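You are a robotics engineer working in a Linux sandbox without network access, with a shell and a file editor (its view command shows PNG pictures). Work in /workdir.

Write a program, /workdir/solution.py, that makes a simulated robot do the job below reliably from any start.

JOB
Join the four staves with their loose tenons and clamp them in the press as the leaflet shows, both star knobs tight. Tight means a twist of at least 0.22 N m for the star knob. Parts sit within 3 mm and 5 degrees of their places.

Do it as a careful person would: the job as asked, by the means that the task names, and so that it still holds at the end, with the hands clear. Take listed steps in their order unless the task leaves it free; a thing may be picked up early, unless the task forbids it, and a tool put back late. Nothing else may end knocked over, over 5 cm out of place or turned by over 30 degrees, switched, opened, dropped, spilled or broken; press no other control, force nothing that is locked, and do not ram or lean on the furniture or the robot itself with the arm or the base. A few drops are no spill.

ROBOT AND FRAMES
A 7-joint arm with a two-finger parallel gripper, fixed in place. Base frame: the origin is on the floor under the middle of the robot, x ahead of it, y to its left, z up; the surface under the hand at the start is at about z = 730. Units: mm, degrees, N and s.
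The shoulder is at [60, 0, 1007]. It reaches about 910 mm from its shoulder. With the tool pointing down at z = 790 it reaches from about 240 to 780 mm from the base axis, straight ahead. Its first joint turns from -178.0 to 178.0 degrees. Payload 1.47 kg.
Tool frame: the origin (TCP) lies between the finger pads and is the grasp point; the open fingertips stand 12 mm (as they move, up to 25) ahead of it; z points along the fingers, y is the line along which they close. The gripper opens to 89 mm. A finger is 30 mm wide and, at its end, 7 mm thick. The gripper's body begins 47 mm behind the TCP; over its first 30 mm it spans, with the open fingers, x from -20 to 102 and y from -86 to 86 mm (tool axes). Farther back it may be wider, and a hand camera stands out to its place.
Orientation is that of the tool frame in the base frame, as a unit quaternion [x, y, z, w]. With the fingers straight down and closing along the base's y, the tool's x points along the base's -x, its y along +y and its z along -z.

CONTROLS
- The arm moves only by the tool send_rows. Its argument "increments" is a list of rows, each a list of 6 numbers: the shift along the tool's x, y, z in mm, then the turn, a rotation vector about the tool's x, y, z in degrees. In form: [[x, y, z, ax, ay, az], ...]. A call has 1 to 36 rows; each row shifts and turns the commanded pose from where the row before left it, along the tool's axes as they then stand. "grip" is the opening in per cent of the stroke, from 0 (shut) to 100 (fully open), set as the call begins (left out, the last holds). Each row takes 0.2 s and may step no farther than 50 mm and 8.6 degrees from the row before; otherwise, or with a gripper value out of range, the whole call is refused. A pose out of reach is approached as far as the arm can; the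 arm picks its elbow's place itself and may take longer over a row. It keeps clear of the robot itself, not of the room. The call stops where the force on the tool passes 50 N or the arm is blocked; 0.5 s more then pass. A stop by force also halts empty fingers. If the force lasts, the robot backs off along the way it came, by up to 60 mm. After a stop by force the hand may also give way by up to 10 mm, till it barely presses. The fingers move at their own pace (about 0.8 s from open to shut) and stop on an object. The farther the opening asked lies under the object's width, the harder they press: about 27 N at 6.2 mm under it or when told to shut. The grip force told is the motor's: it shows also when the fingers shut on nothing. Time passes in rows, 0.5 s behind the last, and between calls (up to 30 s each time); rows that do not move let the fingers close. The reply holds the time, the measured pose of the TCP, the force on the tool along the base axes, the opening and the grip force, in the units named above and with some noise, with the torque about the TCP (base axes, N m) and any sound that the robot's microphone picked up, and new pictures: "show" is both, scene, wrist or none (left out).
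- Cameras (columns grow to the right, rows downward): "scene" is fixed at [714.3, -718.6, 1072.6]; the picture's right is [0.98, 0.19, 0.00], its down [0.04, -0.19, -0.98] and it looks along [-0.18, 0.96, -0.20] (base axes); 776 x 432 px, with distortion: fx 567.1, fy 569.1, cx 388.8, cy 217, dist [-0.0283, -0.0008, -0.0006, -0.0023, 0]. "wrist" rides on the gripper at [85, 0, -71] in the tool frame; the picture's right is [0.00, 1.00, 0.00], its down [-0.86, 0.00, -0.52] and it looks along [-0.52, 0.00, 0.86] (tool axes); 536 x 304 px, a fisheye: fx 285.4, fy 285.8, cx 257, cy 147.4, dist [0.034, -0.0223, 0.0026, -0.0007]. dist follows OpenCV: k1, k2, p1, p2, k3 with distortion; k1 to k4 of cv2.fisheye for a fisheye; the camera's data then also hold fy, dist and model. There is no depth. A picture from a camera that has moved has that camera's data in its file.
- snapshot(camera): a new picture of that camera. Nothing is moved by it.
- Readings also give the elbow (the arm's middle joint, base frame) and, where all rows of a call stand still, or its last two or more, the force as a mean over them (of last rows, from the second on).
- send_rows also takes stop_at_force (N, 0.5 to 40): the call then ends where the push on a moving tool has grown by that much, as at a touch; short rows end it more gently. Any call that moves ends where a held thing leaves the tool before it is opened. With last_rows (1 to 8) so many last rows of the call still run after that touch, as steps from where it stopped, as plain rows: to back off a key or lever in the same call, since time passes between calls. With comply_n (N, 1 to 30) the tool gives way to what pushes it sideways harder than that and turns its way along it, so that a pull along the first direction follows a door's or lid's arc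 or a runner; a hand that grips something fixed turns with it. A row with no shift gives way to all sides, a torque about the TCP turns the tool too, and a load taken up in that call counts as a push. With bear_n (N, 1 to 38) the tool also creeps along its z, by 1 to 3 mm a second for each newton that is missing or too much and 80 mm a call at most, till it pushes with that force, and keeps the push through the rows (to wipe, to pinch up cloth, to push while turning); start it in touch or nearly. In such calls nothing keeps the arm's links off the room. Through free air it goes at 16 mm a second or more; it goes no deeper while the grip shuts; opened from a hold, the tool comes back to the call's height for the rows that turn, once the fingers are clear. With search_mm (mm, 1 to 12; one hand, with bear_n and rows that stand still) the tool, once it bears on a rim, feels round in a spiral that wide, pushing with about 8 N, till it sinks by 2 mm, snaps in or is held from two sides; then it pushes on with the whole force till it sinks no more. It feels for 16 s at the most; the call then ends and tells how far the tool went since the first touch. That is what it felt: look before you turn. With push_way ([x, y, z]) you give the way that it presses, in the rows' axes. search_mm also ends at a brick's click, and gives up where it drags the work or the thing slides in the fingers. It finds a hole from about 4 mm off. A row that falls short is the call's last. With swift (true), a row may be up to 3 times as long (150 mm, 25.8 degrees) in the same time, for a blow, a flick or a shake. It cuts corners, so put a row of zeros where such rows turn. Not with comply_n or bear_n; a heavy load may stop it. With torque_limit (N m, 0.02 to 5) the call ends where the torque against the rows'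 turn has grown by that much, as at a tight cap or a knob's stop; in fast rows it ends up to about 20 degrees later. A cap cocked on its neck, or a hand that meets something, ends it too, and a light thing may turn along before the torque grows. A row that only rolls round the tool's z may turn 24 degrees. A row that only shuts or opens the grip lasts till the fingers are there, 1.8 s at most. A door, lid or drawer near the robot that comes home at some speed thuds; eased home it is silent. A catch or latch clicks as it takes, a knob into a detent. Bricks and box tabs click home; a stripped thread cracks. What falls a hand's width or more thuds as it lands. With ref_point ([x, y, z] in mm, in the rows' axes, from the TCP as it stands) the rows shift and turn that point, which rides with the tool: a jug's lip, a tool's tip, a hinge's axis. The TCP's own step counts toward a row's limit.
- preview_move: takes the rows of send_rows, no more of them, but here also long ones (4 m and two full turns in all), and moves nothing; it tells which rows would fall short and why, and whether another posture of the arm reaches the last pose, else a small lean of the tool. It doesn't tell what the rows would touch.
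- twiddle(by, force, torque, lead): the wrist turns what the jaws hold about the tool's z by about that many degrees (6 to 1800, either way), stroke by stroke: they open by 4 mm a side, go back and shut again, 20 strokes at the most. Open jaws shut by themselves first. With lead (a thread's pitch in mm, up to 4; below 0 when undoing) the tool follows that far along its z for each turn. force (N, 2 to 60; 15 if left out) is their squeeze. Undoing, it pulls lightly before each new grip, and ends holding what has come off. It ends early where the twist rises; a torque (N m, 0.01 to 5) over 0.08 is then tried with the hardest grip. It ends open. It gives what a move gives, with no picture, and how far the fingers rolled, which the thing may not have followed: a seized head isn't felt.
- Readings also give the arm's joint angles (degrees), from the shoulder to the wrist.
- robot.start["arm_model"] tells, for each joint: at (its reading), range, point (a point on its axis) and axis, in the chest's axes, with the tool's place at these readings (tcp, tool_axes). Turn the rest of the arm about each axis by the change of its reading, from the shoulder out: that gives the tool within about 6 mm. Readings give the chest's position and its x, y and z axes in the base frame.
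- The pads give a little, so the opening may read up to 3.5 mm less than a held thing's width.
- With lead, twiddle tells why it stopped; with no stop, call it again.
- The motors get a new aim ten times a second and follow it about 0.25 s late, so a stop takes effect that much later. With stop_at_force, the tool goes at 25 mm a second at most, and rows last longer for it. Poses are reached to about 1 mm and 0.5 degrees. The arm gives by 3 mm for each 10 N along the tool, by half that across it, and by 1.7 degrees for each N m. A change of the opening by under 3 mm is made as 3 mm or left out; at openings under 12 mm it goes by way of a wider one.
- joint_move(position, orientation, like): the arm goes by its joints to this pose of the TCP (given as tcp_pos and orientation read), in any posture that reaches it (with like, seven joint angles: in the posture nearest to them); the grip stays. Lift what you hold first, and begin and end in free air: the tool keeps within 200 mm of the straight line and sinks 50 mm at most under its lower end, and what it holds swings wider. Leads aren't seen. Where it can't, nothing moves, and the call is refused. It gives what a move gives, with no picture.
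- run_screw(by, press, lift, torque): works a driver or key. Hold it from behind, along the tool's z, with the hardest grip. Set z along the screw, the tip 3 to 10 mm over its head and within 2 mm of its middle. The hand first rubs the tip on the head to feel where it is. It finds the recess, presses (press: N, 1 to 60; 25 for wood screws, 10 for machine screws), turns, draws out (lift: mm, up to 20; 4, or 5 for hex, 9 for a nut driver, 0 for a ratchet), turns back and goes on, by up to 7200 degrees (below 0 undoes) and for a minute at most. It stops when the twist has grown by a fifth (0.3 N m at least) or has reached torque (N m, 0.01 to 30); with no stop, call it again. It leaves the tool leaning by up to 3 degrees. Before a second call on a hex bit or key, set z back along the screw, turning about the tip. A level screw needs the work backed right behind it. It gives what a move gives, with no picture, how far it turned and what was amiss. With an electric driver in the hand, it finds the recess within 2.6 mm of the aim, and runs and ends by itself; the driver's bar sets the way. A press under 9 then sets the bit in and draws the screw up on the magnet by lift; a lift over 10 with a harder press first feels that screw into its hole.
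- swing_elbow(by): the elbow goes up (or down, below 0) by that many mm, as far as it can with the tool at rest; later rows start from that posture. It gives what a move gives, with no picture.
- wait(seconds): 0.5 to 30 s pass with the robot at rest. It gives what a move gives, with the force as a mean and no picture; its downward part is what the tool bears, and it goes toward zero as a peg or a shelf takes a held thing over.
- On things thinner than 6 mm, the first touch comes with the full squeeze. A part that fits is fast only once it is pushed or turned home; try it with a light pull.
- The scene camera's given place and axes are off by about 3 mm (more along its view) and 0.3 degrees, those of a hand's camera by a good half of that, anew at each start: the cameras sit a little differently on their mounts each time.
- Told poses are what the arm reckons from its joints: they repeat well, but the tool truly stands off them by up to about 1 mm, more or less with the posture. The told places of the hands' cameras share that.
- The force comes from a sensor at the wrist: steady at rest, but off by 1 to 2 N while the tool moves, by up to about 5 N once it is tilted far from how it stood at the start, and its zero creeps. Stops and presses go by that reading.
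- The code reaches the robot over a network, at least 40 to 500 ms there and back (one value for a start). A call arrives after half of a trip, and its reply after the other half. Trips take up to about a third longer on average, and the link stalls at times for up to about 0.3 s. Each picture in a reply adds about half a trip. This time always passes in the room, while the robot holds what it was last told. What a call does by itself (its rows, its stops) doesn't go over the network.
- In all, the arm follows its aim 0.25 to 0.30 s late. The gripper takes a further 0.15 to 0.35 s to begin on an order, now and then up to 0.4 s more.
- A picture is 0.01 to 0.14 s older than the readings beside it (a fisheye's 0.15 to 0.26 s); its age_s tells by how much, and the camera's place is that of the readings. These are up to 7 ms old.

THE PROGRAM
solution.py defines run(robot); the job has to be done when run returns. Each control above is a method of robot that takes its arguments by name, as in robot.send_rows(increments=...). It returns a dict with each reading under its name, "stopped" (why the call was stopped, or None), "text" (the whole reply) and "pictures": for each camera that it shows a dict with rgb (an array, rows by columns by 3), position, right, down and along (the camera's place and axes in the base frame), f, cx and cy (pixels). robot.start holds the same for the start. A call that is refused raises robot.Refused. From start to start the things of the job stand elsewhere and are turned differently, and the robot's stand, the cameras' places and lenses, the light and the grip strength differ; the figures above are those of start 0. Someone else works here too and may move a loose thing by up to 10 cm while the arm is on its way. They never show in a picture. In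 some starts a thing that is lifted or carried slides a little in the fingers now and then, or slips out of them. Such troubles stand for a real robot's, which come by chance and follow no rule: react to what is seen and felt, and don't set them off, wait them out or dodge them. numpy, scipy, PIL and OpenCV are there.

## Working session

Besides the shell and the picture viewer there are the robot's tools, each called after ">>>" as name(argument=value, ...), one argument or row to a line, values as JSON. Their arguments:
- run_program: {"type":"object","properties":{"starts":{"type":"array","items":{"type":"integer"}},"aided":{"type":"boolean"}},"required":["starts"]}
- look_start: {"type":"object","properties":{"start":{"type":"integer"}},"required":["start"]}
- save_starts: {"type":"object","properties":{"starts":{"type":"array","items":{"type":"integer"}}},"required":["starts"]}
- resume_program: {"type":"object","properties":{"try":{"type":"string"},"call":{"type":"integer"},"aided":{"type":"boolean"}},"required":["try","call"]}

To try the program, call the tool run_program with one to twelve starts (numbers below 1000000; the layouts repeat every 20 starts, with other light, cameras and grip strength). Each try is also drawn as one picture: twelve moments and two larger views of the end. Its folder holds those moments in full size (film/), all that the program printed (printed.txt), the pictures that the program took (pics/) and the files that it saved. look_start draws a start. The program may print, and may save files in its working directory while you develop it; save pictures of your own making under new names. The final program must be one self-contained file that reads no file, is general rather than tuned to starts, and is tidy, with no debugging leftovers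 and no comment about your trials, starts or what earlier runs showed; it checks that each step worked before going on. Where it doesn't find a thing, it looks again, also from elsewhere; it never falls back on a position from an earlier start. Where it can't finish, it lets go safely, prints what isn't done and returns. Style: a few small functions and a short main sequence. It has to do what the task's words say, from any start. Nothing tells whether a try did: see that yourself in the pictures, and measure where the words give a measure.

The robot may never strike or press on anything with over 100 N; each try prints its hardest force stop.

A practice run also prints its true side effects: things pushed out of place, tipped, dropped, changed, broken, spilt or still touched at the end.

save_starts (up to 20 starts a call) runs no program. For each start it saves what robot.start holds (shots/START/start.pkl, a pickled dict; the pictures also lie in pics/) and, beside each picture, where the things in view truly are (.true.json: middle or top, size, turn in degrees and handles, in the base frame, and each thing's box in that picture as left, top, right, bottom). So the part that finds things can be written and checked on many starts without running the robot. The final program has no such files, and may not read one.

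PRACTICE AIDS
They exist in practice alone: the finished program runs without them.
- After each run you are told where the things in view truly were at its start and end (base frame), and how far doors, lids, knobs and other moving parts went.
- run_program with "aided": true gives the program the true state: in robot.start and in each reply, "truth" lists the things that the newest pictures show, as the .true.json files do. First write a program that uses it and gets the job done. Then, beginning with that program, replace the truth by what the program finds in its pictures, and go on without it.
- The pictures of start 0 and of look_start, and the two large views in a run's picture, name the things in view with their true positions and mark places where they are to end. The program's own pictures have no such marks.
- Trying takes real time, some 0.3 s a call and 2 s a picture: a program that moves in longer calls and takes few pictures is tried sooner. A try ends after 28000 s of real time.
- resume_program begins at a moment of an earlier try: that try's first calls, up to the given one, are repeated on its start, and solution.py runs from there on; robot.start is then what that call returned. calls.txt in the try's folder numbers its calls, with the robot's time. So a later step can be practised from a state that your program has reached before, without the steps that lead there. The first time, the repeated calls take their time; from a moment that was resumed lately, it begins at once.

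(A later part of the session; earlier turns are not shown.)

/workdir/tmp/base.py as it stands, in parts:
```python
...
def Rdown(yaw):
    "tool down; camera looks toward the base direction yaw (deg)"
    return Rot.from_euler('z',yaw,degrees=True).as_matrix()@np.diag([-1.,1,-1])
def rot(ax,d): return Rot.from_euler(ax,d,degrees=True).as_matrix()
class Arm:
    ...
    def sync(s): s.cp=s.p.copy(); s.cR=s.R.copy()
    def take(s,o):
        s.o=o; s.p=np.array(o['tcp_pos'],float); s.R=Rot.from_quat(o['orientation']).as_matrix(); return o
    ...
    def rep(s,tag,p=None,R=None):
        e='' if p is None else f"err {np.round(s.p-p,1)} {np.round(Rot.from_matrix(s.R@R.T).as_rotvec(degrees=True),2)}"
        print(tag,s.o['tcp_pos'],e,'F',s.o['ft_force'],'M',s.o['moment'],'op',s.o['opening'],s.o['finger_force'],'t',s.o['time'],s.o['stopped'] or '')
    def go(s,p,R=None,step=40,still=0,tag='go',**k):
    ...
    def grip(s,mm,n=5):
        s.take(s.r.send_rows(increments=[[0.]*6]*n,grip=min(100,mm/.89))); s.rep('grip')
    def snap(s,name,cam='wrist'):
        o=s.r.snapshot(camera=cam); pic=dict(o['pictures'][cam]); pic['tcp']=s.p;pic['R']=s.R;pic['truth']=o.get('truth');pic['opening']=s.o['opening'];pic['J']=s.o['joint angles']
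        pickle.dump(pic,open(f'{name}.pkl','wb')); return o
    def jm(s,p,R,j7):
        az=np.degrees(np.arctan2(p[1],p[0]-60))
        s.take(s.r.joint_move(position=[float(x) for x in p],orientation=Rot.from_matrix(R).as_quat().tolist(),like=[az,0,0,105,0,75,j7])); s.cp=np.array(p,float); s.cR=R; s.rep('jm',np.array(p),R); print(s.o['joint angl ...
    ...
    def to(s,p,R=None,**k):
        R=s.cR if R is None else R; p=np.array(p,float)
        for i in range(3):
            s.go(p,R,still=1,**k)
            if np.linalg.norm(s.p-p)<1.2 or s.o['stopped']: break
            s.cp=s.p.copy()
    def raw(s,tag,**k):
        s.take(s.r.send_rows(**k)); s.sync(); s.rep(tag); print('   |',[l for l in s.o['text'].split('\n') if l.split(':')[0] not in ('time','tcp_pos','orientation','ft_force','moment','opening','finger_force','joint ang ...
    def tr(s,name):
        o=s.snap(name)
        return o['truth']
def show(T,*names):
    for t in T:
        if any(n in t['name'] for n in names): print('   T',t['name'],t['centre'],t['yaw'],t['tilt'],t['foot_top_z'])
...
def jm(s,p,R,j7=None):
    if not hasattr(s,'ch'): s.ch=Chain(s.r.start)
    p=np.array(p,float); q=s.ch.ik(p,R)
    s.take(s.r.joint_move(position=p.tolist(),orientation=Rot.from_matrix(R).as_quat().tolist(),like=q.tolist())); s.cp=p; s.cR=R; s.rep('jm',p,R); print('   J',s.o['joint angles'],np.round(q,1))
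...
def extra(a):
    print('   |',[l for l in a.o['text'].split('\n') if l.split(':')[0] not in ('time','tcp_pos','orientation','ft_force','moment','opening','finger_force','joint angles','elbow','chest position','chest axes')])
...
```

View /workdir/tmp/a.png

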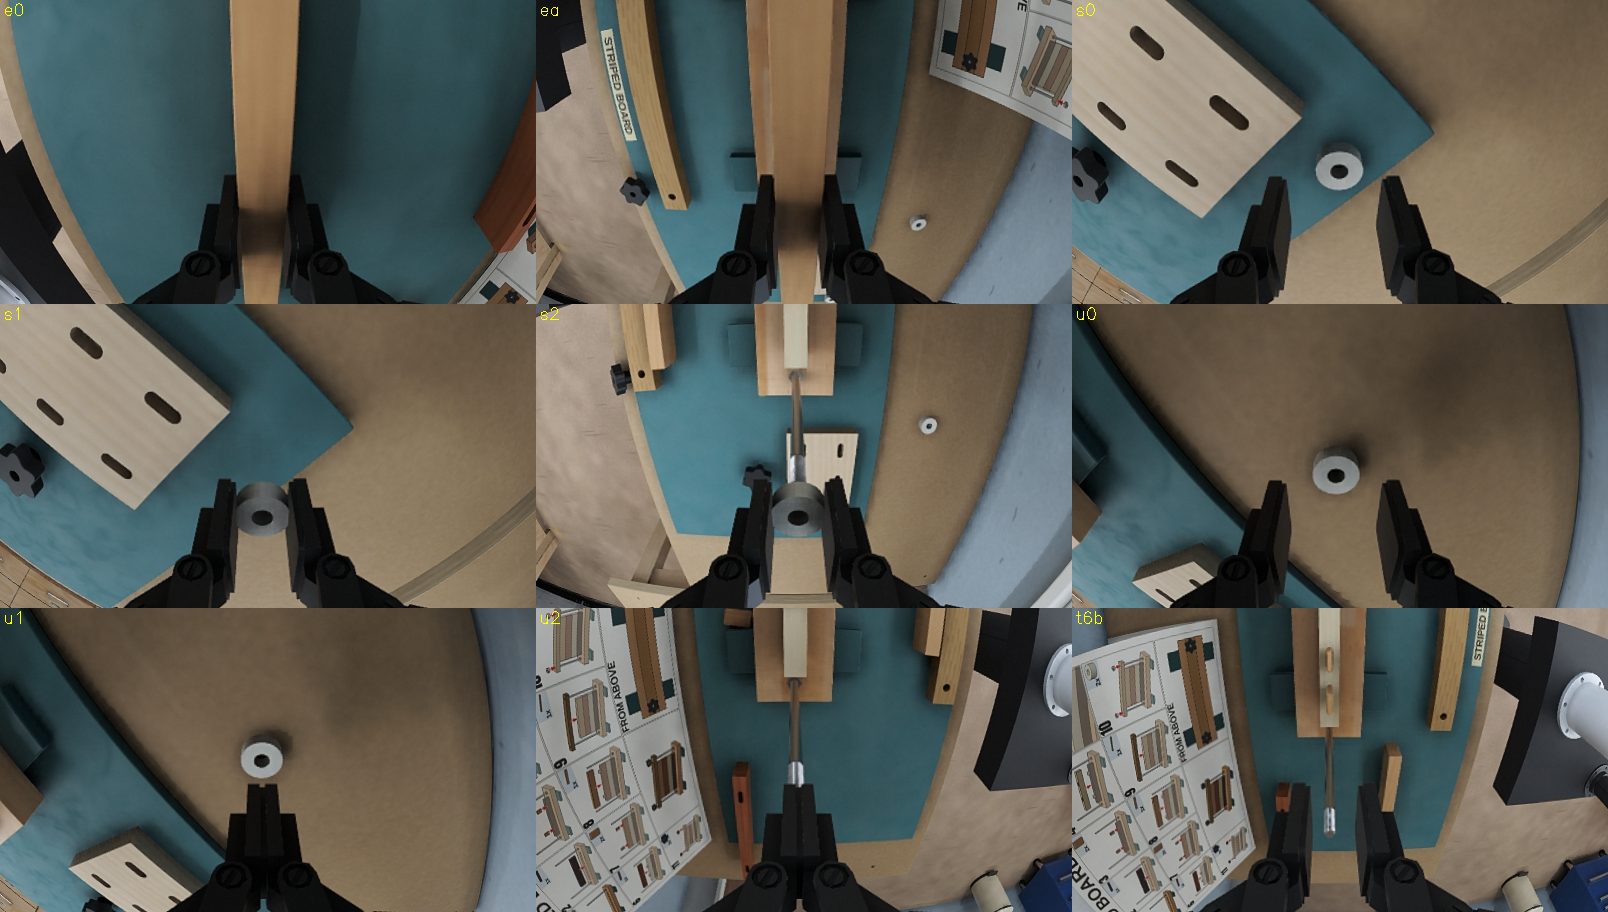

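```bash
cd /workdir; cat tmp/base.py > solution.py; cat >> solution.py <<'E'
def run(robot):
    a=Arm(robot)
    a.jm([395,-263,1030],Rdown(-119)); a.to([395,-263,806],step=50,grip=65); a.snap('k0'); a.to([395,-263,774]); a.grip(0,1); a.go([395,-263,1030],step=50)
    a.jm([505,-200,1040],Rdown(-90)); a.to([505,-200,1008]); show(a.tr('k2'),'knob')
    a.raw('down',increments=[[0,0,3,0,0,0]]*10,stop_at_force=5); show(a.tr('k3'),'knob')
    for by in (360,720,1800,1800,1800):
        a.take(robot.twiddle(by=by,force=15,torque=0.35,lead=1.25)); a.rep('tw'); extra(a); print(a.o['joint angles']); show(a.tr(f'k{by}'),'knob','press')
        if a.o['stopped']: break
    a.sync(); a.go(a.p+[0,0,50]); a.snap('k9')
E
```

```text
(no output)
```

>>> run_program(
  starts=[6,26],
  aided=true,
)

```text
start 6: the program ran to its end; ended at 43 s after 15 calls; force stops 0; side effects: none; picture: runs/011_start6/film.png
truly, at the start (base frame, mm): walnut stave middle [490.0, 245.0, 761.0], turned -90.0 degrees; loose tenon middle [516.0, -305.0, 760.0], turned -90.0 degrees; loose tenon middle [516.0, -355.0, 760.0], turned -90.0 degrees; maple stave middle [308.0, 259.0, 757.0], turned 103.0 degrees; loose tenon middle [516.0, -405.0, 760.0], turned -90.0 degrees; loose tenon middle [564.0, -305.0, 760.0], turned -90.0 degrees; cherry stave middle [555.0, 301.0, 758.0], turned 84.0 degrees; loose tenon middle [564.0, -355.0, 760.0], turned -90.0 degrees; loose tenon middle [564.0, -405.0, 760.0], turned -90.0 degrees; beech stave middle [415.0, 245.0, 759.0], turned -90.0 degrees; clamp bar middle [350.0, -60.0, 751.0], turned -90.0 degrees; nylon spacer middle [275.0, -159.0, 735.0], turned -102.0 degrees; nylon spacer middle [708.0, -345.0, 735.0],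 turned 31.0 degrees; star knob middle [395.0, -263.0, 752.0], turned -179.0 degrees; star knob middle [428.0, -348.0, 752.0], turned -55.0 degrees; panel press middle [505.0, -60.0, 854.0], turned -90.0 degrees
truly, at the end (base frame, mm): walnut stave middle [490.0, 245.0, 761.0], turned -90.0 degrees; loose tenon middle [516.0, -305.0, 760.0], turned -90.0 degrees; loose tenon middle [516.0, -355.0, 760.0], turned -90.0 degrees; maple stave middle [308.0, 259.0, 757.0], turned 103.0 degrees; loose tenon middle [516.0, -405.0, 760.0], turned -90.0 degrees; loose tenon middle [564.0, -305.0, 760.0], turned -90.0 degrees; cherry stave middle [555.0, 301.0, 758.0], turned 84.0 degrees; loose tenon middle [564.0, -355.0, 760.0], turned -90.0 degrees; loose tenon middle [564.0, -405.0, 760.0], turned -90.0 degrees; beech stave middle [415.0, 245.0, 759.0], turned -90.0 degrees; clamp bar middle [350.0, -60.0, 751.0], turned -90.0 degrees; nylon spacer middle [275.0, -159.0, 735.0], turned -102.0 degrees; nylon spacer middle [708.0, -345.0, 735.0], turned 31.0 degrees; star knob middle [352.0, -249.0, 752.0], turned 93.0 degrees; star knob middle [428.0, -348.0, 752.0], turned -55.0 degrees; panel press middle [505.0, -60.0, 854.0], turned -90.0 degrees
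jm [395.2, -263.2, 1029.7] err [ 0.2 -0.2 -0.3] [ 0.26  0.02 -0.33] F [-0.2, 0.4, 0.0] M [-0.06, -0.02, 0.0] op 88.7 0.1 t 5.7 
   J [-34.5, -10.0, -3.5, 117.3, -0.4, 72.8, -98.5] [-38.2 -10.2   0.  117.5  -0.   72.7 -99.1]
go [394.8, -262.1, 805.6] err [-0.2  0.9 -0.4] [0.   0.   0.18] F [-0.1, -0.1, 0.1] M [0.02, -0.01, 0.01] op 58.1 0.0 t 7.5 
go [394.8, -262.6, 773.9] err [-0.2  0.4 -0.1] [-0.1  -0.06  0.18] F [-0.1, 0.0, 0.0] M [0.0, -0.02, 0.0] op 58.1 0.1 t 8.8 
grip [394.8, -262.5, 774.0]  F [-0.2, 0.1, -0.1] M [-0.01, -0.01, 0.01] op 37.1 20.7 t 10.6 
go [395.1, -262.9, 1030.8] err [0.1 0.1 0.8] [-0.1  -0.06  0.18] F [-0.1, -0.2, -0.4] M [0.03, -0.01, 0.0] op 37.1 20.7 t 12.5 
jm [504.2, -201.4, 1040.0] err [-0.8 -1.4  0. ] [ 0.16  0.   -0.16] F [-0.6, -0.1, -0.3] M [0.02, -0.08, 0.0] op 37.1 21.1 t 14.5 
   J [-24.1, 1.6, -0.4, 103.0, 0.1, 75.4, -114.3] [ -24.2    1.6    0.   103.    -0.    75.4 -114.2]
go [504.6, -200.3, 1007.7] err [-0.4 -0.3 -0.3] [ 0.08  0.08 -0.16] F [-0.3, 0.3, -0.3] M [-0.04, -0.03, 0.0] op 37.1 20.7 t 16.3 
   T star knob [504.0, -200.0, 986.0] -150.0 0 [974.0, 998.0]
   T star knob [428.0, -348.0, 752.0] -55.0 0 [740.0, 763.0]
down [505.0, -200.2, 1000.6]  F [0.2, 0.1, 0.7] M [-0.01, 0.07, 0.0] op 37.1 21.0 t 18.1 stopped in row 5: the force on the tool changed by as much as was asked; the commanded pose now lies on the row's line, as far along as the tool got
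   | ["stopped in row 5: the force on the tool changed by as much as was asked; the commanded pose now lies on the row's line, as far along as the tool got"]
   T star knob [505.0, -201.0, 979.0] -150.0 0 [967.0, 990.0]
   T star knob [428.0, -348.0, 752.0] -55.0 0 [740.0, 763.0]
tw [505.4, -200.3, 997.3]  F [-0.3, 0.1, 0.0] M [-0.02, -0.04, 0.0] op 0.0 17.2 t 41.5 the grip shut on nothing
   | ['mean force: [-0.21, 0.08, 0.07]', 'heard: thud', 'fingers rolled: 270.0', 'strokes: 2', 'stopped: the grip shut on nothing']
[-19.5, 2.5, -4.8, 109.0, 0.3, 68.5, -24.0]
   T star knob [352.0, -249.0, 752.0] 93.0 180 [740.0, 763.0]
   T star knob [428.0, -348.0, 752.0] -55.0 0 [740.0, 763.0]
   T panel press [505.0, -60.0, 854.0] -90.0 0 [740.0, 967.0]
go [504.7, -199.9, 1047.5] err [-0.7  0.4  0.2] [0. 0. 0.] F [-0.6, 0.4, -0.2] M [-0.05, -0.1, 0.0] op 0.0 17.7 t 42.6

start 26: the program ran to its end; ended at 232 s after 23 calls; force stops 0; side effects: none; picture: runs/011_start26/film.png
truly, at the start (base frame, mm): walnut stave middle [490.0, 245.0, 761.0], turned -90.0 degrees; loose tenon middle [516.0, -305.0, 760.0], turned -90.0 degrees; loose tenon middle [516.0, -355.0, 760.0], turned -90.0 degrees; maple stave middle [308.0, 259.0, 757.0], turned 103.0 degrees; loose tenon middle [516.0, -405.0, 760.0], turned -90.0 degrees; loose tenon middle [564.0, -305.0, 760.0], turned -90.0 degrees; cherry stave middle [555.0, 301.0, 758.0], turned 84.0 degrees; loose tenon middle [564.0, -355.0, 760.0], turned -90.0 degrees; loose tenon middle [564.0, -405.0, 760.0], turned -90.0 degrees; beech stave middle [415.0, 245.0, 759.0], turned -90.0 degrees; clamp bar middle [350.0, -60.0, 751.0], turned -90.0 degrees; nylon spacer middle [275.0, -159.0, 735.0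], turned -102.0 degrees; nylon spacer middle [708.0, -345.0, 735.0], turned 31.0 degrees; star knob middle [395.0, -263.0, 752.0], turned -179.0 degrees; star knob middle [428.0, -348.0, 752.0], turned -55.0 degrees; panel press middle [505.0, -60.0, 854.0], turned -90.0 degrees
truly, at the end (base frame, mm): walnut stave middle [490.0, 245.0, 761.0], turned -90.0 degrees; loose tenon middle [516.0, -305.0, 760.0], turned -90.0 degrees; loose tenon middle [516.0, -355.0, 760.0], turned -90.0 degrees; maple stave middle [308.0, 259.0, 757.0], turned 103.0 degrees; loose tenon middle [516.0, -405.0, 760.0], turned -90.0 degrees; loose tenon middle [564.0, -305.0, 760.0], turned -90.0 degrees; cherry stave middle [555.0, 301.0, 758.0], turned 84.0 degrees; loose tenon middle [564.0, -355.0, 760.0], turned -90.0 degrees; loose tenon middle [564.0, -405.0, 760.0], turned -90.0 degrees; beech stave middle [415.0, 245.0, 759.0], turned -90.0 degrees; clamp bar middle [350.0, -60.0, 751.0], turned -90.0 degrees; nylon spacer middle [275.0, -159.0, 735.0], turned -102.0 degrees; nylon spacer middle [708.0, -345.0, 735.0], turned 31.0 degrees; star knob middle [505.0, -198.0, 964.0], turned 82.0 degrees; star knob middle [428.0, -348.0, 752.0], turned -55.0 degrees; panel press middle [505.0, -60.0, 854.0], turned -90.0 degrees
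 the row's line, as far along as the tool got
   | ["stopped in row 5: the force on the tool changed by as much as was asked; the commanded pose now lies on the row's line, as far along as the tool got"]
   T star knob [505.0, -201.0, 979.0] -150.0 0 [967.0, 990.0]
   T star knob [428.0, -348.0, 752.0] -55.0 0 [740.0, 763.0]
tw [503.8, -198.2, 1001.0]  F [0.1, -0.3, -0.1] M [0.04, 0.02, 0.0] op 55.9 0.1 t 38.3 
   | ['mean force: [-0.4, -0.13, 0.08]', 'fingers rolled: 360.0', 'strokes: 3']
[-19.2, 2.1, -5.1, 108.8, 0.7, 69.2, 65.3]
   T star knob [505.0, -198.0, 971.0] -156.0 0 [960.0, 983.0]
   T star knob [428.0, -348.0, 752.0] -55.0 0 [740.0, 763.0]
   T panel press [505.0, -60.0, 854.0] -90.0 0 [740.0, 967.0]
tw [504.5, -197.8, 1000.2]  F [0.0, -0.3, -0.4] M [0.03, 0.01, 0.0] op 57.1 0.0 t 91.8 
   | ['mean force: [0.14, -0.14, -0.44]', 'fingers rolled: 720.0', 'strokes: 6']
[-13.8, 1.7, -10.6, 109.6, 1.0, 68.2, 65.8]
   T star knob [505.0, -198.0, 969.0] -151.0 0 [957.0, 980.0]
   T star knob [428.0, -348.0, 752.0] -55.0 0 [740.0, 763.0]
   T panel press [505.0, -60.0, 854.0] -90.0 0 [740.0, 967.0]
tw [504.9, -198.4, 998.1]  F [0.2, -0.2, 0.1] M [0.03, 0.04, -0.01] op 55.3 0.0 t 160.6 
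   | ['mean force: [0.06, 0.13, -0.04]', 'fingers rolled: 990.0', 'strokes: 7']
[-11.2, 2.1, -13.4, 109.4, 1.4, 68.4, 155.3]
   T star knob [505.0, -198.0, 965.0] -61.0 0 [954.0, 977.0]
   T star knob [428.0, -348.0, 752.0] -55.0 0 [740.0, 763.0]
   T panel press [505.0, -60.0, 854.0] -90.0 0 [740.0, 967.0]
tw [504.5, -198.4, 997.6]  F [0.0, 0.3, -0.2] M [-0.03, 0.01, 0.0] op 55.3 0.0 t 228.2 
   | ['mean force: [-0.02, 0.42, -0.18]', 'fingers rolled: 197.0', 'strokes: 5']
[-13.0, 1.7, -11.7, 110.1, 1.7, 67.6, 11.3]
   T star knob [505.0, -198.0, 964.0] 83.0 0 [953.0, 976.0]
   T star knob [428.0, -348.0, 752.0] -55.0 0 [740.0, 763.0]
   T panel press [505.0, -60.0, 854.0] -90.0 0 [740.0, 967.0]
tw [504.2, -198.7, 1001.5]  F [0.0, 0.0, 0.1] M [0.01, 0.02, -0.01] op 0.0 20.8 t 230.6 the grip shut on nothing
   | ['mean force: [-0.51, -0.11, 0.94]', 'fingers rolled: 0.0', 'strokes: 0', 'stopped: the grip shut on nothing']
[-13.1, 1.4, -11.8, 109.9, 1.9, 67.9, 11.1]
   T star knob [505.0, -198.0, 964.0] 82.0 0 [953.0, 976.0]
   T star knob [428.0, -348.0, 752.0] -55.0 0 [740.0, 763.0]
   T panel press [505.0, -60.0, 854.0] -90.0 0 [740.0, 967.0]
go [503.5, -198.8, 1051.5] err [-0.7 -0.1  0. ] [-0.07 -0.22 -0.11] F [0.2, 0.2, -0.3] M [-0.03, 0.04, 0.0] op 0.0 21.4 t 231.7
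```

```bash
cd /workdir; for R in $(ls -d runs/* | tail -2); do echo $R; stat -c '%y' $R/solution.py $R/k0.pkl $R/printed.txt; grep -v '^go' $R/printed.txt | grep -v '^jm'| grep -v '^   J' | grep -v '428' | cut -c1-330; done
```

```text
runs/011_start26
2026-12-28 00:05:57.226936769 +0000
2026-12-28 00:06:13.568768569 +0000
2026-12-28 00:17:12.297504334 +0000
grip [395.1, -263.2, 773.9]  F [-0.1, 0.1, 0.3] M [-0.01, 0.0, 0.0] op 37.2 27.0 t 10.5 
   T star knob [505.0, -201.0, 986.0] -150.0 0 [974.0, 997.0]
down [505.5, -200.2, 1001.0]  F [-0.5, 0.0, 0.5] M [0.02, -0.02, 0.0] op 37.2 26.7 t 17.8 stopped in row 5: the force on the tool changed by as much as was asked; the commanded pose now lies on the row's line, as far along as the tool got
   | ["stopped in row 5: the force on the tool changed by as much as was asked; the commanded pose now lies on the row's line, as far along as the tool got"]
   T star knob [505.0, -201.0, 979.0] -150.0 0 [967.0, 990.0]
tw [503.8, -198.2, 1001.0]  F [0.1, -0.3, -0.1] M [0.04, 0.02, 0.0] op 55.9 0.1 t 38.3 
   | ['mean force: [-0.4, -0.13, 0.08]', 'fingers rolled: 360.0', 'strokes: 3']
[-19.2, 2.1, -5.1, 108.8, 0.7, 69.2, 65.3]
   T star knob [505.0, -198.0, 971.0] -156.0 0 [960.0, 983.0]
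   T panel press [505.0, -60.0, 854.0] -90.0 0 [740.0, 967.0]
tw [504.5, -197.8, 1000.2]  F [0.0, -0.3, -0.4] M [0.03, 0.01, 0.0] op 57.1 0.0 t 91.8 
   | ['mean force: [0.14, -0.14, -0.44]', 'fingers rolled: 720.0', 'strokes: 6']
[-13.8, 1.7, -10.6, 109.6, 1.0, 68.2, 65.8]
   T star knob [505.0, -198.0, 969.0] -151.0 0 [957.0, 980.0]
   T panel press [505.0, -60.0, 854.0] -90.0 0 [740.0, 967.0]
tw [504.9, -198.4, 998.1]  F [0.2, -0.2, 0.1] M [0.03, 0.04, -0.01] op 55.3 0.0 t 160.6 
   | ['mean force: [0.06, 0.13, -0.04]', 'fingers rolled: 990.0', 'strokes: 7']
[-11.2, 2.1, -13.4, 109.4, 1.4, 68.4, 155.3]
   T star knob [505.0, -198.0, 965.0] -61.0 0 [954.0, 977.0]
   T panel press [505.0, -60.0, 854.0] -90.0 0 [740.0, 967.0]
tw [504.5, -198.4, 997.6]  F [0.0, 0.3, -0.2] M [-0.03, 0.01, 0.0] op 55.3 0.0 t 228.2 
   | ['mean force: [-0.02, 0.42, -0.18]', 'fingers rolled: 197.0', 'strokes: 5']
[-13.0, 1.7, -11.7, 110.1, 1.7, 67.6, 11.3]
   T star knob [505.0, -198.0, 964.0] 83.0 0 [953.0, 976.0]
   T panel press [505.0, -60.0, 854.0] -90.0 0 [740.0, 967.0]
tw [504.2, -198.7, 1001.5]  F [0.0, 0.0, 0.1] M [0.01, 0.02, -0.01] op 0.0 20.8 t 230.6 the grip shut on nothing
   | ['mean force: [-0.51, -0.11, 0.94]', 'fingers rolled: 0.0', 'strokes: 0', 'stopped: the grip shut on nothing']
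[-13.1, 1.4, -11.8, 109.9, 1.9, 67.9, 11.1]
   T star knob [505.0, -198.0, 964.0] 82.0 0 [953.0, 976.0]
   T panel press [505.0, -60.0, 854.0] -90.0 0 [740.0, 967.0]
runs/011_start6
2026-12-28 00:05:53.407472409 +0000
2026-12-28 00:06:10.511120289 +0000
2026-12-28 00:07:51.137529535 +0000
grip [394.8, -262.5, 774.0]  F [-0.2, 0.1, -0.1] M [-0.01, -0.01, 0.01] op 37.1 20.7 t 10.6 
   T star knob [504.0, -200.0, 986.0] -150.0 0 [974.0, 998.0]
down [505.0, -200.2, 1000.6]  F [0.2, 0.1, 0.7] M [-0.01, 0.07, 0.0] op 37.1 21.0 t 18.1 stopped in row 5: the force on the tool changed by as much as was asked; the commanded pose now lies on the row's line, as far along as the tool got
   | ["stopped in row 5: the force on the tool changed by as much as was asked; the commanded pose now lies on the row's line, as far along as the tool got"]
   T star knob [505.0, -201.0, 979.0] -150.0 0 [967.0, 990.0]
tw [505.4, -200.3, 997.3]  F [-0.3, 0.1, 0.0] M [-0.02, -0.04, 0.0] op 0.0 17.2 t 41.5 the grip shut on nothing
   | ['mean force: [-0.21, 0.08, 0.07]', 'heard: thud', 'fingers rolled: 270.0', 'strokes: 2', 'stopped: the grip shut on nothing']
[-19.5, 2.5, -4.8, 109.0, 0.3, 68.5, -24.0]
   T star knob [352.0, -249.0, 752.0] 93.0 180 [740.0, 763.0]
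   T panel press [505.0, -60.0, 854.0] -90.0 0 [740.0, 967.0]
```

```bash
cd /workdir
cat tmp/base.py > solution.py; cat >> solution.py <<'E'
def run(robot):
    a=Arm(robot)
    pickle.dump(robot.start,open('start.pkl','wb'))
    a.go([*a.p[:2],max(1070,a.p[2])])
    for k,az in enumerate(range(100,-61,-20)):
        r=np.radians(az)
        a.jm([60+450*np.cos(r),450*np.sin(r),1080],Rdown(az-90)@rot('y',15)); a.snap(f'v{k}')
E
```

```text
(no output)
```

>>> run_program(
  starts=[100,101,102,103,104,105,106,107,108,109],
  aided=true,
)

```text
start 100: the program ran to its end; ended at 20 s after 19 calls; force stops 0; side effects: none; picture: runs/012_start100/film.png
truly, at the start (base frame, mm): walnut stave middle [271.0, 561.0, 761.0], turned 146.0 degrees; loose tenon middle [687.0, 114.0, 760.0], turned -45.0 degrees; loose tenon middle [722.0, 78.0, 760.0], turned -45.0 degrees; maple stave middle [97.0, 400.0, 757.0], turned -45.0 degrees; loose tenon middle [757.0, 43.0, 760.0], turned -45.0 degrees; loose tenon middle [721.0, 148.0, 760.0], turned -45.0 degrees; cherry stave middle [300.0, 619.0, 758.0], turned 138.0 degrees; loose tenon middle [756.0, 112.0, 760.0], turned -45.0 degrees; loose tenon middle [791.0, 77.0, 760.0], turned -45.0 degrees; beech stave middle [226.0, 441.0, 759.0], turned -54.0 degrees; clamp bar middle [396.0, 170.0, 751.0], turned -45.0 degrees; nylon spacer middle [390.0, 103.0, 745.0], turned 164.0 degrees; nylon spacer middle [659.0, -1.0, 745.0], turned -55.0 degrees; star knob middle [593.0, 77.0, 752.0], turned -168.0 degrees; star knob middle [899.0, 182.0, 741.0], turned 128.0 degrees; panel press middle [506.0, 279.0, 854.0], turned -45.0 degrees
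truly, at the end (base frame, mm): walnut stave middle [271.0, 561.0, 761.0], turned 146.0 degrees; loose tenon middle [687.0, 114.0, 760.0], turned -45.0 degrees; loose tenon middle [722.0, 78.0, 760.0], turned -45.0 degrees; maple stave middle [97.0, 400.0, 757.0], turned -45.0 degrees; loose tenon middle [757.0, 43.0, 760.0], turned -45.0 degrees; loose tenon middle [721.0, 148.0, 760.0], turned -45.0 degrees; cherry stave middle [300.0, 619.0, 758.0], turned 138.0 degrees; loose tenon middle [756.0, 112.0, 760.0], turned -45.0 degrees; loose tenon middle [791.0, 77.0, 760.0], turned -45.0 degrees; beech stave middle [226.0, 441.0, 759.0], turned -54.0 degrees; clamp bar middle [396.0, 170.0, 751.0], turned -45.0 degrees; nylon spacer middle [390.0, 103.0, 745.0], turned 164.0 degrees; nylon spacer middle [659.0, -1.0, 745.0], turned -55.0 degrees; star knob middle [593.0, 77.0, 752.0], turned -168.0 degrees; star knob middle [899.0, 182.0, 741.0], turned 128.0 degrees
go [450.2, 159.9, 1070.1] err [0.1 0.2 0.1] [ 0.   -0.11  0.11] F [0.0, 0.3, 0.5] M [-0.04, 0.01, 0.0] op 88.8 0.1 t 1.0 
jm [-18.8, 443.2, 1080.3] err [-0.7  0.   0.3] [-0.06 -0.01  0.07] F [0.1, 0.0, 0.3] M [-0.01, -0.01, 0.03] op 88.8 0.0 t 3.2 
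   J [90.3, -4.7, 1.9, 104.4, 15.2, 82.7, -100.1] [  92.3   -4.8    0.   104.6   15.    82.6 -100. ]
jm [137.7, 442.9, 1080.0] err [-0.4 -0.3  0. ] [-0.06 -0.12 -0.06] F [0.0, 0.1, 0.1] M [-0.04, -0.01, 0.02] op 88.8 0.1 t 5.6 
   J [78.8, -4.9, -6.2, 104.7, 14.4, 82.4, -99.4] [  72.3   -4.8    0.   104.6   15.    82.6 -100. ]
jm [285.3, 389.3, 1080.0] err [ 0.3 -0.4  0. ] [-0.03 -0.12 -0.15] F [-0.3, 0.1, 0.0] M [-0.05, -0.04, 0.0] op 88.8 0.0 t 8.1 
   J [51.5, -4.8, 0.7, 104.5, 14.9, 82.6, -99.9] [  52.3   -4.8    0.   104.6   15.    82.6 -100. ]
jm [403.7, 290.7, 1080.5] err [-1.   1.4  0.5] [-0.25  0.09 -0.1 ] F [-0.3, 0.2, 0.1] M [-0.06, -0.05, -0.02] op 88.8 0.1 t 10.3 
   J [41.3, -4.7, -8.4, 104.4, 14.2, 82.6, -99.0] [  32.2   -4.8    0.   104.6   15.    82.6 -100. ]
jm [482.6, 154.2, 1080.2] err [-0.3  0.3  0.2] [-0.19  0.28  0.1 ] F [0.1, 0.1, 0.2] M [-0.06, 0.01, -0.02] op 88.8 0.0 t 12.1 
   J [15.8, -4.6, -3.3, 104.3, 14.6, 82.8, -99.7] [  12.2   -4.8    0.   104.6   15.    82.6 -100. ]
jm [510.0, 1.1, 1079.8] err [ 0.   1.1 -0.2] [-0.05 -0.   -0.  ] F [0.1, 0.2, 0.0] M [-0.05, 0.01, -0.03] op 88.8 0.1 t 14.3 
   J [-6.0, -4.8, -1.5, 104.5, 14.8, 82.5, -99.7] [  -7.8   -4.8    0.   104.5   15.    82.6 -100. ]
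jm [482.5, -153.6, 1079.6] err [-0.4  0.3 -0.4] [-0.05  0.11 -0.11] F [-0.3, 0.1, 0.2] M [-0.04, -0.04, -0.06] op 88.8 0.0 t 15.8 
   J [-26.2, -4.9, -1.4, 104.6, 14.8, 82.6, -99.7] [ -27.8   -4.8    0.   104.5   15.    82.6 -100. ]
jm [405.4, -288.8, 1080.3] err [0.7 0.5 0.3] [ 0.28 -0.07 -0.11] F [0.4, 0.0, 0.6] M [-0.04, 0.07, -0.05] op 88.8 0.0 t 18.0 
   J [-46.2, -4.7, -1.4, 104.3, 15.0, 82.7, -99.8] [ -47.8   -4.8    0.   104.5   15.    82.6 -100. ]
jm [285.1, -389.0, 1080.0] err [0.1 0.7 0. ] [ 0.27 -0.05  0.09] F [-0.2, 0.3, 0.2] M [-0.05, 0.0, -0.06] op 88.8 0.1 t 19.5 
   J [-65.1, -4.7, -2.5, 104.4, 14.9, 82.8, -99.9] [ -67.8   -4.8    0.   104.5   15.    82.6 -100. ]

start 101: the program ran to its end; ended at 18 s after 19 calls; force stops 0; side effects: none; picture: runs/012_start101/film.png
truly, at the start (base frame, mm): walnut stave middle [467.0, 426.0, 761.0], turned -93.0 degrees; loose tenon middle [466.0, -205.0, 760.0], turned -90.0 degrees; loose tenon middle [466.0, -255.0, 760.0], turned -90.0 degrees; maple stave middle [224.0, 341.0, 747.0], turned 90.0 degrees; loose tenon middle [466.0, -305.0, 760.0], turned -90.0 degrees; loose tenon middle [514.0, -205.0, 760.0], turned -90.0 degrees; cherry stave middle [545.0, 409.0, 758.0], turned 97.0 degrees; loose tenon middle [514.0, -255.0, 760.0], turned -90.0 degrees; loose tenon middle [514.0, -305.0, 760.0], turned -90.0 degrees; beech stave middle [354.0, 442.0, 759.0], turned 135.0 degrees; clamp bar middle [291.0, 121.0, 751.0], turned 90.0 degrees; nylon spacer middle [304.0, -147.0, 745.0], turned 39.0 degrees; nylon spacer middle [662.0, -67.0, 735.0], turned 155.0 degrees; star knob middle [563.0, -371.0, 752.0], turned -100.0 degrees; star knob middle [318.0, -243.0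, 752.0], turned 26.0 degrees; striped board leaflet middle [693.0, 295.0, 863.0], turned -91.0 degrees
truly, at the end (base frame, mm): walnut stave middle [467.0, 426.0, 761.0], turned -93.0 degrees; loose tenon middle [466.0, -205.0, 760.0], turned -90.0 degrees; loose tenon middle [466.0, -255.0, 760.0], turned -90.0 degrees; maple stave middle [224.0, 341.0, 747.0], turned 90.0 degrees; loose tenon middle [466.0, -305.0, 760.0], turned -90.0 degrees; loose tenon middle [514.0, -205.0, 760.0], turned -90.0 degrees; cherry stave middle [545.0, 409.0, 758.0], turned 97.0 degrees; loose tenon middle [514.0, -255.0, 760.0], turned -90.0 degrees; loose tenon middle [514.0, -305.0, 760.0], turned -90.0 degrees; beech stave middle [354.0, 442.0, 759.0], turned 135.0 degrees; clamp bar middle [291.0, 121.0, 751.0], turned 90.0 degrees; nylon spacer middle [304.0, -147.0, 745.0], turned 39.0 degrees; nylon spacer middle [662.0, -67.0, 735.0], turned 155.0 degrees; star knob middle [563.0, -371.0, 752.0], turned -100.0 degrees; star knob middle [318.0, -243.0, 752.0], turned 26.0 degrees; tenon block middle [490.0, -255.0, 749.0], turned -90.0 degrees
go [396.6, 358.1, 1082.2] err [0. 0. 0.] [0. 0. 0.] F [0.0, -0.1, 0.1] M [0.01, 0.0, 0.0] op 88.8 0.0 t 0.8 
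jm [-17.1, 443.2, 1080.2] err [1.  0.  0.2] [ 0.05 -0.12 -0.05] F [-0.1, -0.3, 0.1] M [0.05, -0.01, -0.04] op 88.8 0.0 t 3.3 
   J [89.6, -4.8, 2.4, 104.4, 15.1, 82.7, -100.2] [  92.2   -4.8    0.   104.5   15.    82.6 -100. ]
jm [139.9, 443.2, 1080.2] err [1.8 0.  0.2] [ 0.07  0.11 -0.08] F [-0.2, -0.1, 0.2] M [0.02, -0.03, -0.02] op 88.8 0.1 t 4.7 
   J [78.1, -4.8, -5.8, 104.5, 14.6, 82.4, -99.8] [  72.2   -4.8    0.   104.5   15.    82.6 -100. ]
jm [283.7, 390.4, 1080.2] err [-1.3  0.7  0.2] [-0.01 -0.13 -0.04] F [-0.3, 0.1, 0.0] M [-0.01, -0.03, -0.01] op 88.8 0.0 t 7.1 
   J [51.8, -4.9, 0.6, 104.7, 15.0, 82.4, -99.9] [  52.2   -4.8    0.   104.5   15.    82.6 -100. ]
jm [404.7, 289.0, 1080.2] err [-0.  -0.3  0.2] [ 0.08 -0.08  0.11] F [-0.4, 0.1, 0.3] M [-0.01, -0.06, -0.02] op 88.8 0.0 t 8.6 
   J [41.4, -4.9, -8.7, 104.6, 14.3, 82.4, -99.5] [  32.2   -4.8    0.   104.5   15.    82.6 -100. ]
jm [482.5, 154.2, 1080.4] err [-0.4  0.3  0.4] [0.19 0.   0.21] F [-0.2, -0.1, 0.4] M [0.01, -0.04, -0.01] op 88.8 0.1 t 10.4 
   J [14.4, -4.8, -2.1, 104.6, 15.0, 82.6, -100.1] [  12.2   -4.8    0.   104.5   15.    82.6 -100. ]
jm [510.2, 1.7, 1080.3] err [0.2 1.7 0.3] [-0.14 -0.09  0.07] F [0.0, 0.3, 0.6] M [-0.06, -0.01, 0.02] op 88.8 0.0 t 12.6 
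   J [-6.7, -4.9, -0.7, 104.5, 14.8, 82.5, -99.8] [  -7.8   -4.8    0.   104.5   15.    82.6 -100. ]
jm [482.7, -153.9, 1080.4] err [-0.2  0.   0.4] [ 0.03  0.03 -0.21] F [-0.2, 0.2, 0.1] M [-0.02, -0.05, 0.02] op 88.8 0.1 t 14.1 
   J [-26.0, -4.9, -1.7, 104.6, 14.9, 82.5, -99.7] [ -27.8   -4.8    0.   104.5   15.    82.6 -100. ]
jm [404.9, -288.2, 1079.6] err [ 0.2  1.1 -0.4] [ 0.11 -0.05  0.14] F [-0.5, 0.3, 0.4] M [-0.07, -0.08, 0.0] op 88.8 0.0 t 16.3 
   J [-45.0, -4.9, -2.6, 104.8, 14.8, 82.5, -100.0] [ -47.8   -4.8    0.   104.5   15.    82.6 -100. ]
jm [285.2, -389.3, 1080.1] err [0.2 0.4 0.1] [ 0.06 -0.09 -0.08] F [-0.4, 0.0, 0.4] M [-0.02, -0.08, -0.01] op 88.8 0.1 t 17.7 
   J [-63.9, -4.9, -3.6, 104.6, 14.8, 82.5, -99.7] [ -67.8   -4.8    0.   104.5   15.    82.6 -100. ]

start 102: the program ran to its end; ended at 17 s after 19 calls; force stops 0; side effects: none; picture: runs/012_start102/film.png
truly, at the start (base frame, mm): walnut stave middle [244.0, 520.0, 761.0], turned -45.0 degrees; loose tenon middle [651.0, 149.0, 760.0], turned -45.0 degrees; loose tenon middle [687.0, 114.0, 760.0], turned -45.0 degrees; maple stave middle [97.0, 409.0, 757.0], turned -27.0 degrees; loose tenon middle [722.0, 78.0, 760.0], turned -45.0 degrees; loose tenon middle [685.0, 183.0, 760.0], turned -45.0 degrees; cherry stave middle [297.0, 573.0, 758.0], turned -45.0 degrees; loose tenon middle [721.0, 148.0, 760.0], turned -45.0 degrees; loose tenon middle [756.0, 112.0, 760.0], turned -45.0 degrees; beech stave middle [169.0, 510.0, 759.0], turned 127.0 degrees; clamp bar middle [361.0, 205.0, 751.0], turned -45.0 degrees; nylon spacer middle [629.0, 315.0, 745.0], turned -167.0 degrees; nylon spacer middle [688.0, -4.0, 745.0], turned -45.0 degrees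; star knob middle [800.0, 48.0, 752.0], turned -103.0 degrees; star knob middle [631.0, -116.0, 752.0], turned 83.0 degrees; panel press middle [470.0, 315.0, 854.0], turned -45.0 degrees
truly, at the end (base frame, mm): walnut stave middle [244.0, 520.0, 761.0], turned -45.0 degrees; loose tenon middle [651.0, 149.0, 760.0], turned -45.0 degrees; loose tenon middle [687.0, 114.0, 760.0], turned -45.0 degrees; maple stave middle [97.0, 409.0, 757.0], turned -27.0 degrees; loose tenon middle [722.0, 78.0, 760.0], turned -45.0 degrees; loose tenon middle [685.0, 183.0, 760.0], turned -45.0 degrees; cherry stave middle [297.0, 573.0, 758.0], turned -45.0 degrees; loose tenon middle [721.0, 148.0, 760.0], turned -45.0 degrees; loose tenon middle [756.0, 112.0, 760.0], turned -45.0 degrees; beech stave middle [169.0, 510.0, 759.0], turned 127.0 degrees; clamp bar middle [361.0, 205.0, 751.0], turned -45.0 degrees; nylon spacer middle [629.0, 315.0, 745.0], turned -167.0 degrees; nylon spacer middle [688.0, -4.0, 745.0], turned -45.0 degrees; star knob middle [800.0, 48.0, 752.0], turned -103.0 degrees; star knob middle [631.0, -116.0, 752.0], turned 83.0 degrees
go [205.6, 429.3, 1070.1] err [ 0.2 -0.2  0.1] [-0.11  0.    0.  ] F [-0.4, 0.0, -0.2] M [0.0, -0.06, 0.0] op 88.8 0.1 t 0.8 
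jm [-17.0, 443.8, 1079.4] err [ 1.1  0.6 -0.6] [ 0.18 -0.11  0.04] F [-0.1, 0.8, -0.2] M [-0.11, -0.01, 0.02] op 88.8 0.1 t 2.8 
   J [90.3, -4.8, 1.7, 104.6, 15.1, 82.4, -100.4] [  92.3   -4.8    0.   104.5   15.    82.6 -100. ]
jm [140.6, 442.7, 1080.2] err [ 2.5 -0.5  0.2] [ 0.05  0.23 -0.31] F [-0.4, 1.2, 0.0] M [-0.18, -0.07, 0.03] op 88.8 0.0 t 4.2 
   J [78.7, -4.8, -6.5, 104.5, 14.7, 82.5, -99.7] [  72.3   -4.8    0.   104.5   15.    82.6 -100. ]
jm [284.7, 390.1, 1079.5] err [-0.3  0.4 -0.5] [0.07 0.08 0.19] F [-1.0, 1.6, -0.4] M [-0.23, -0.13, 0.03] op 88.8 0.1 t 6.5 
   J [55.3, -4.8, -2.9, 104.5, 14.8, 82.5, -100.0] [  52.3   -4.8    0.   104.6   15.    82.6 -100. ]
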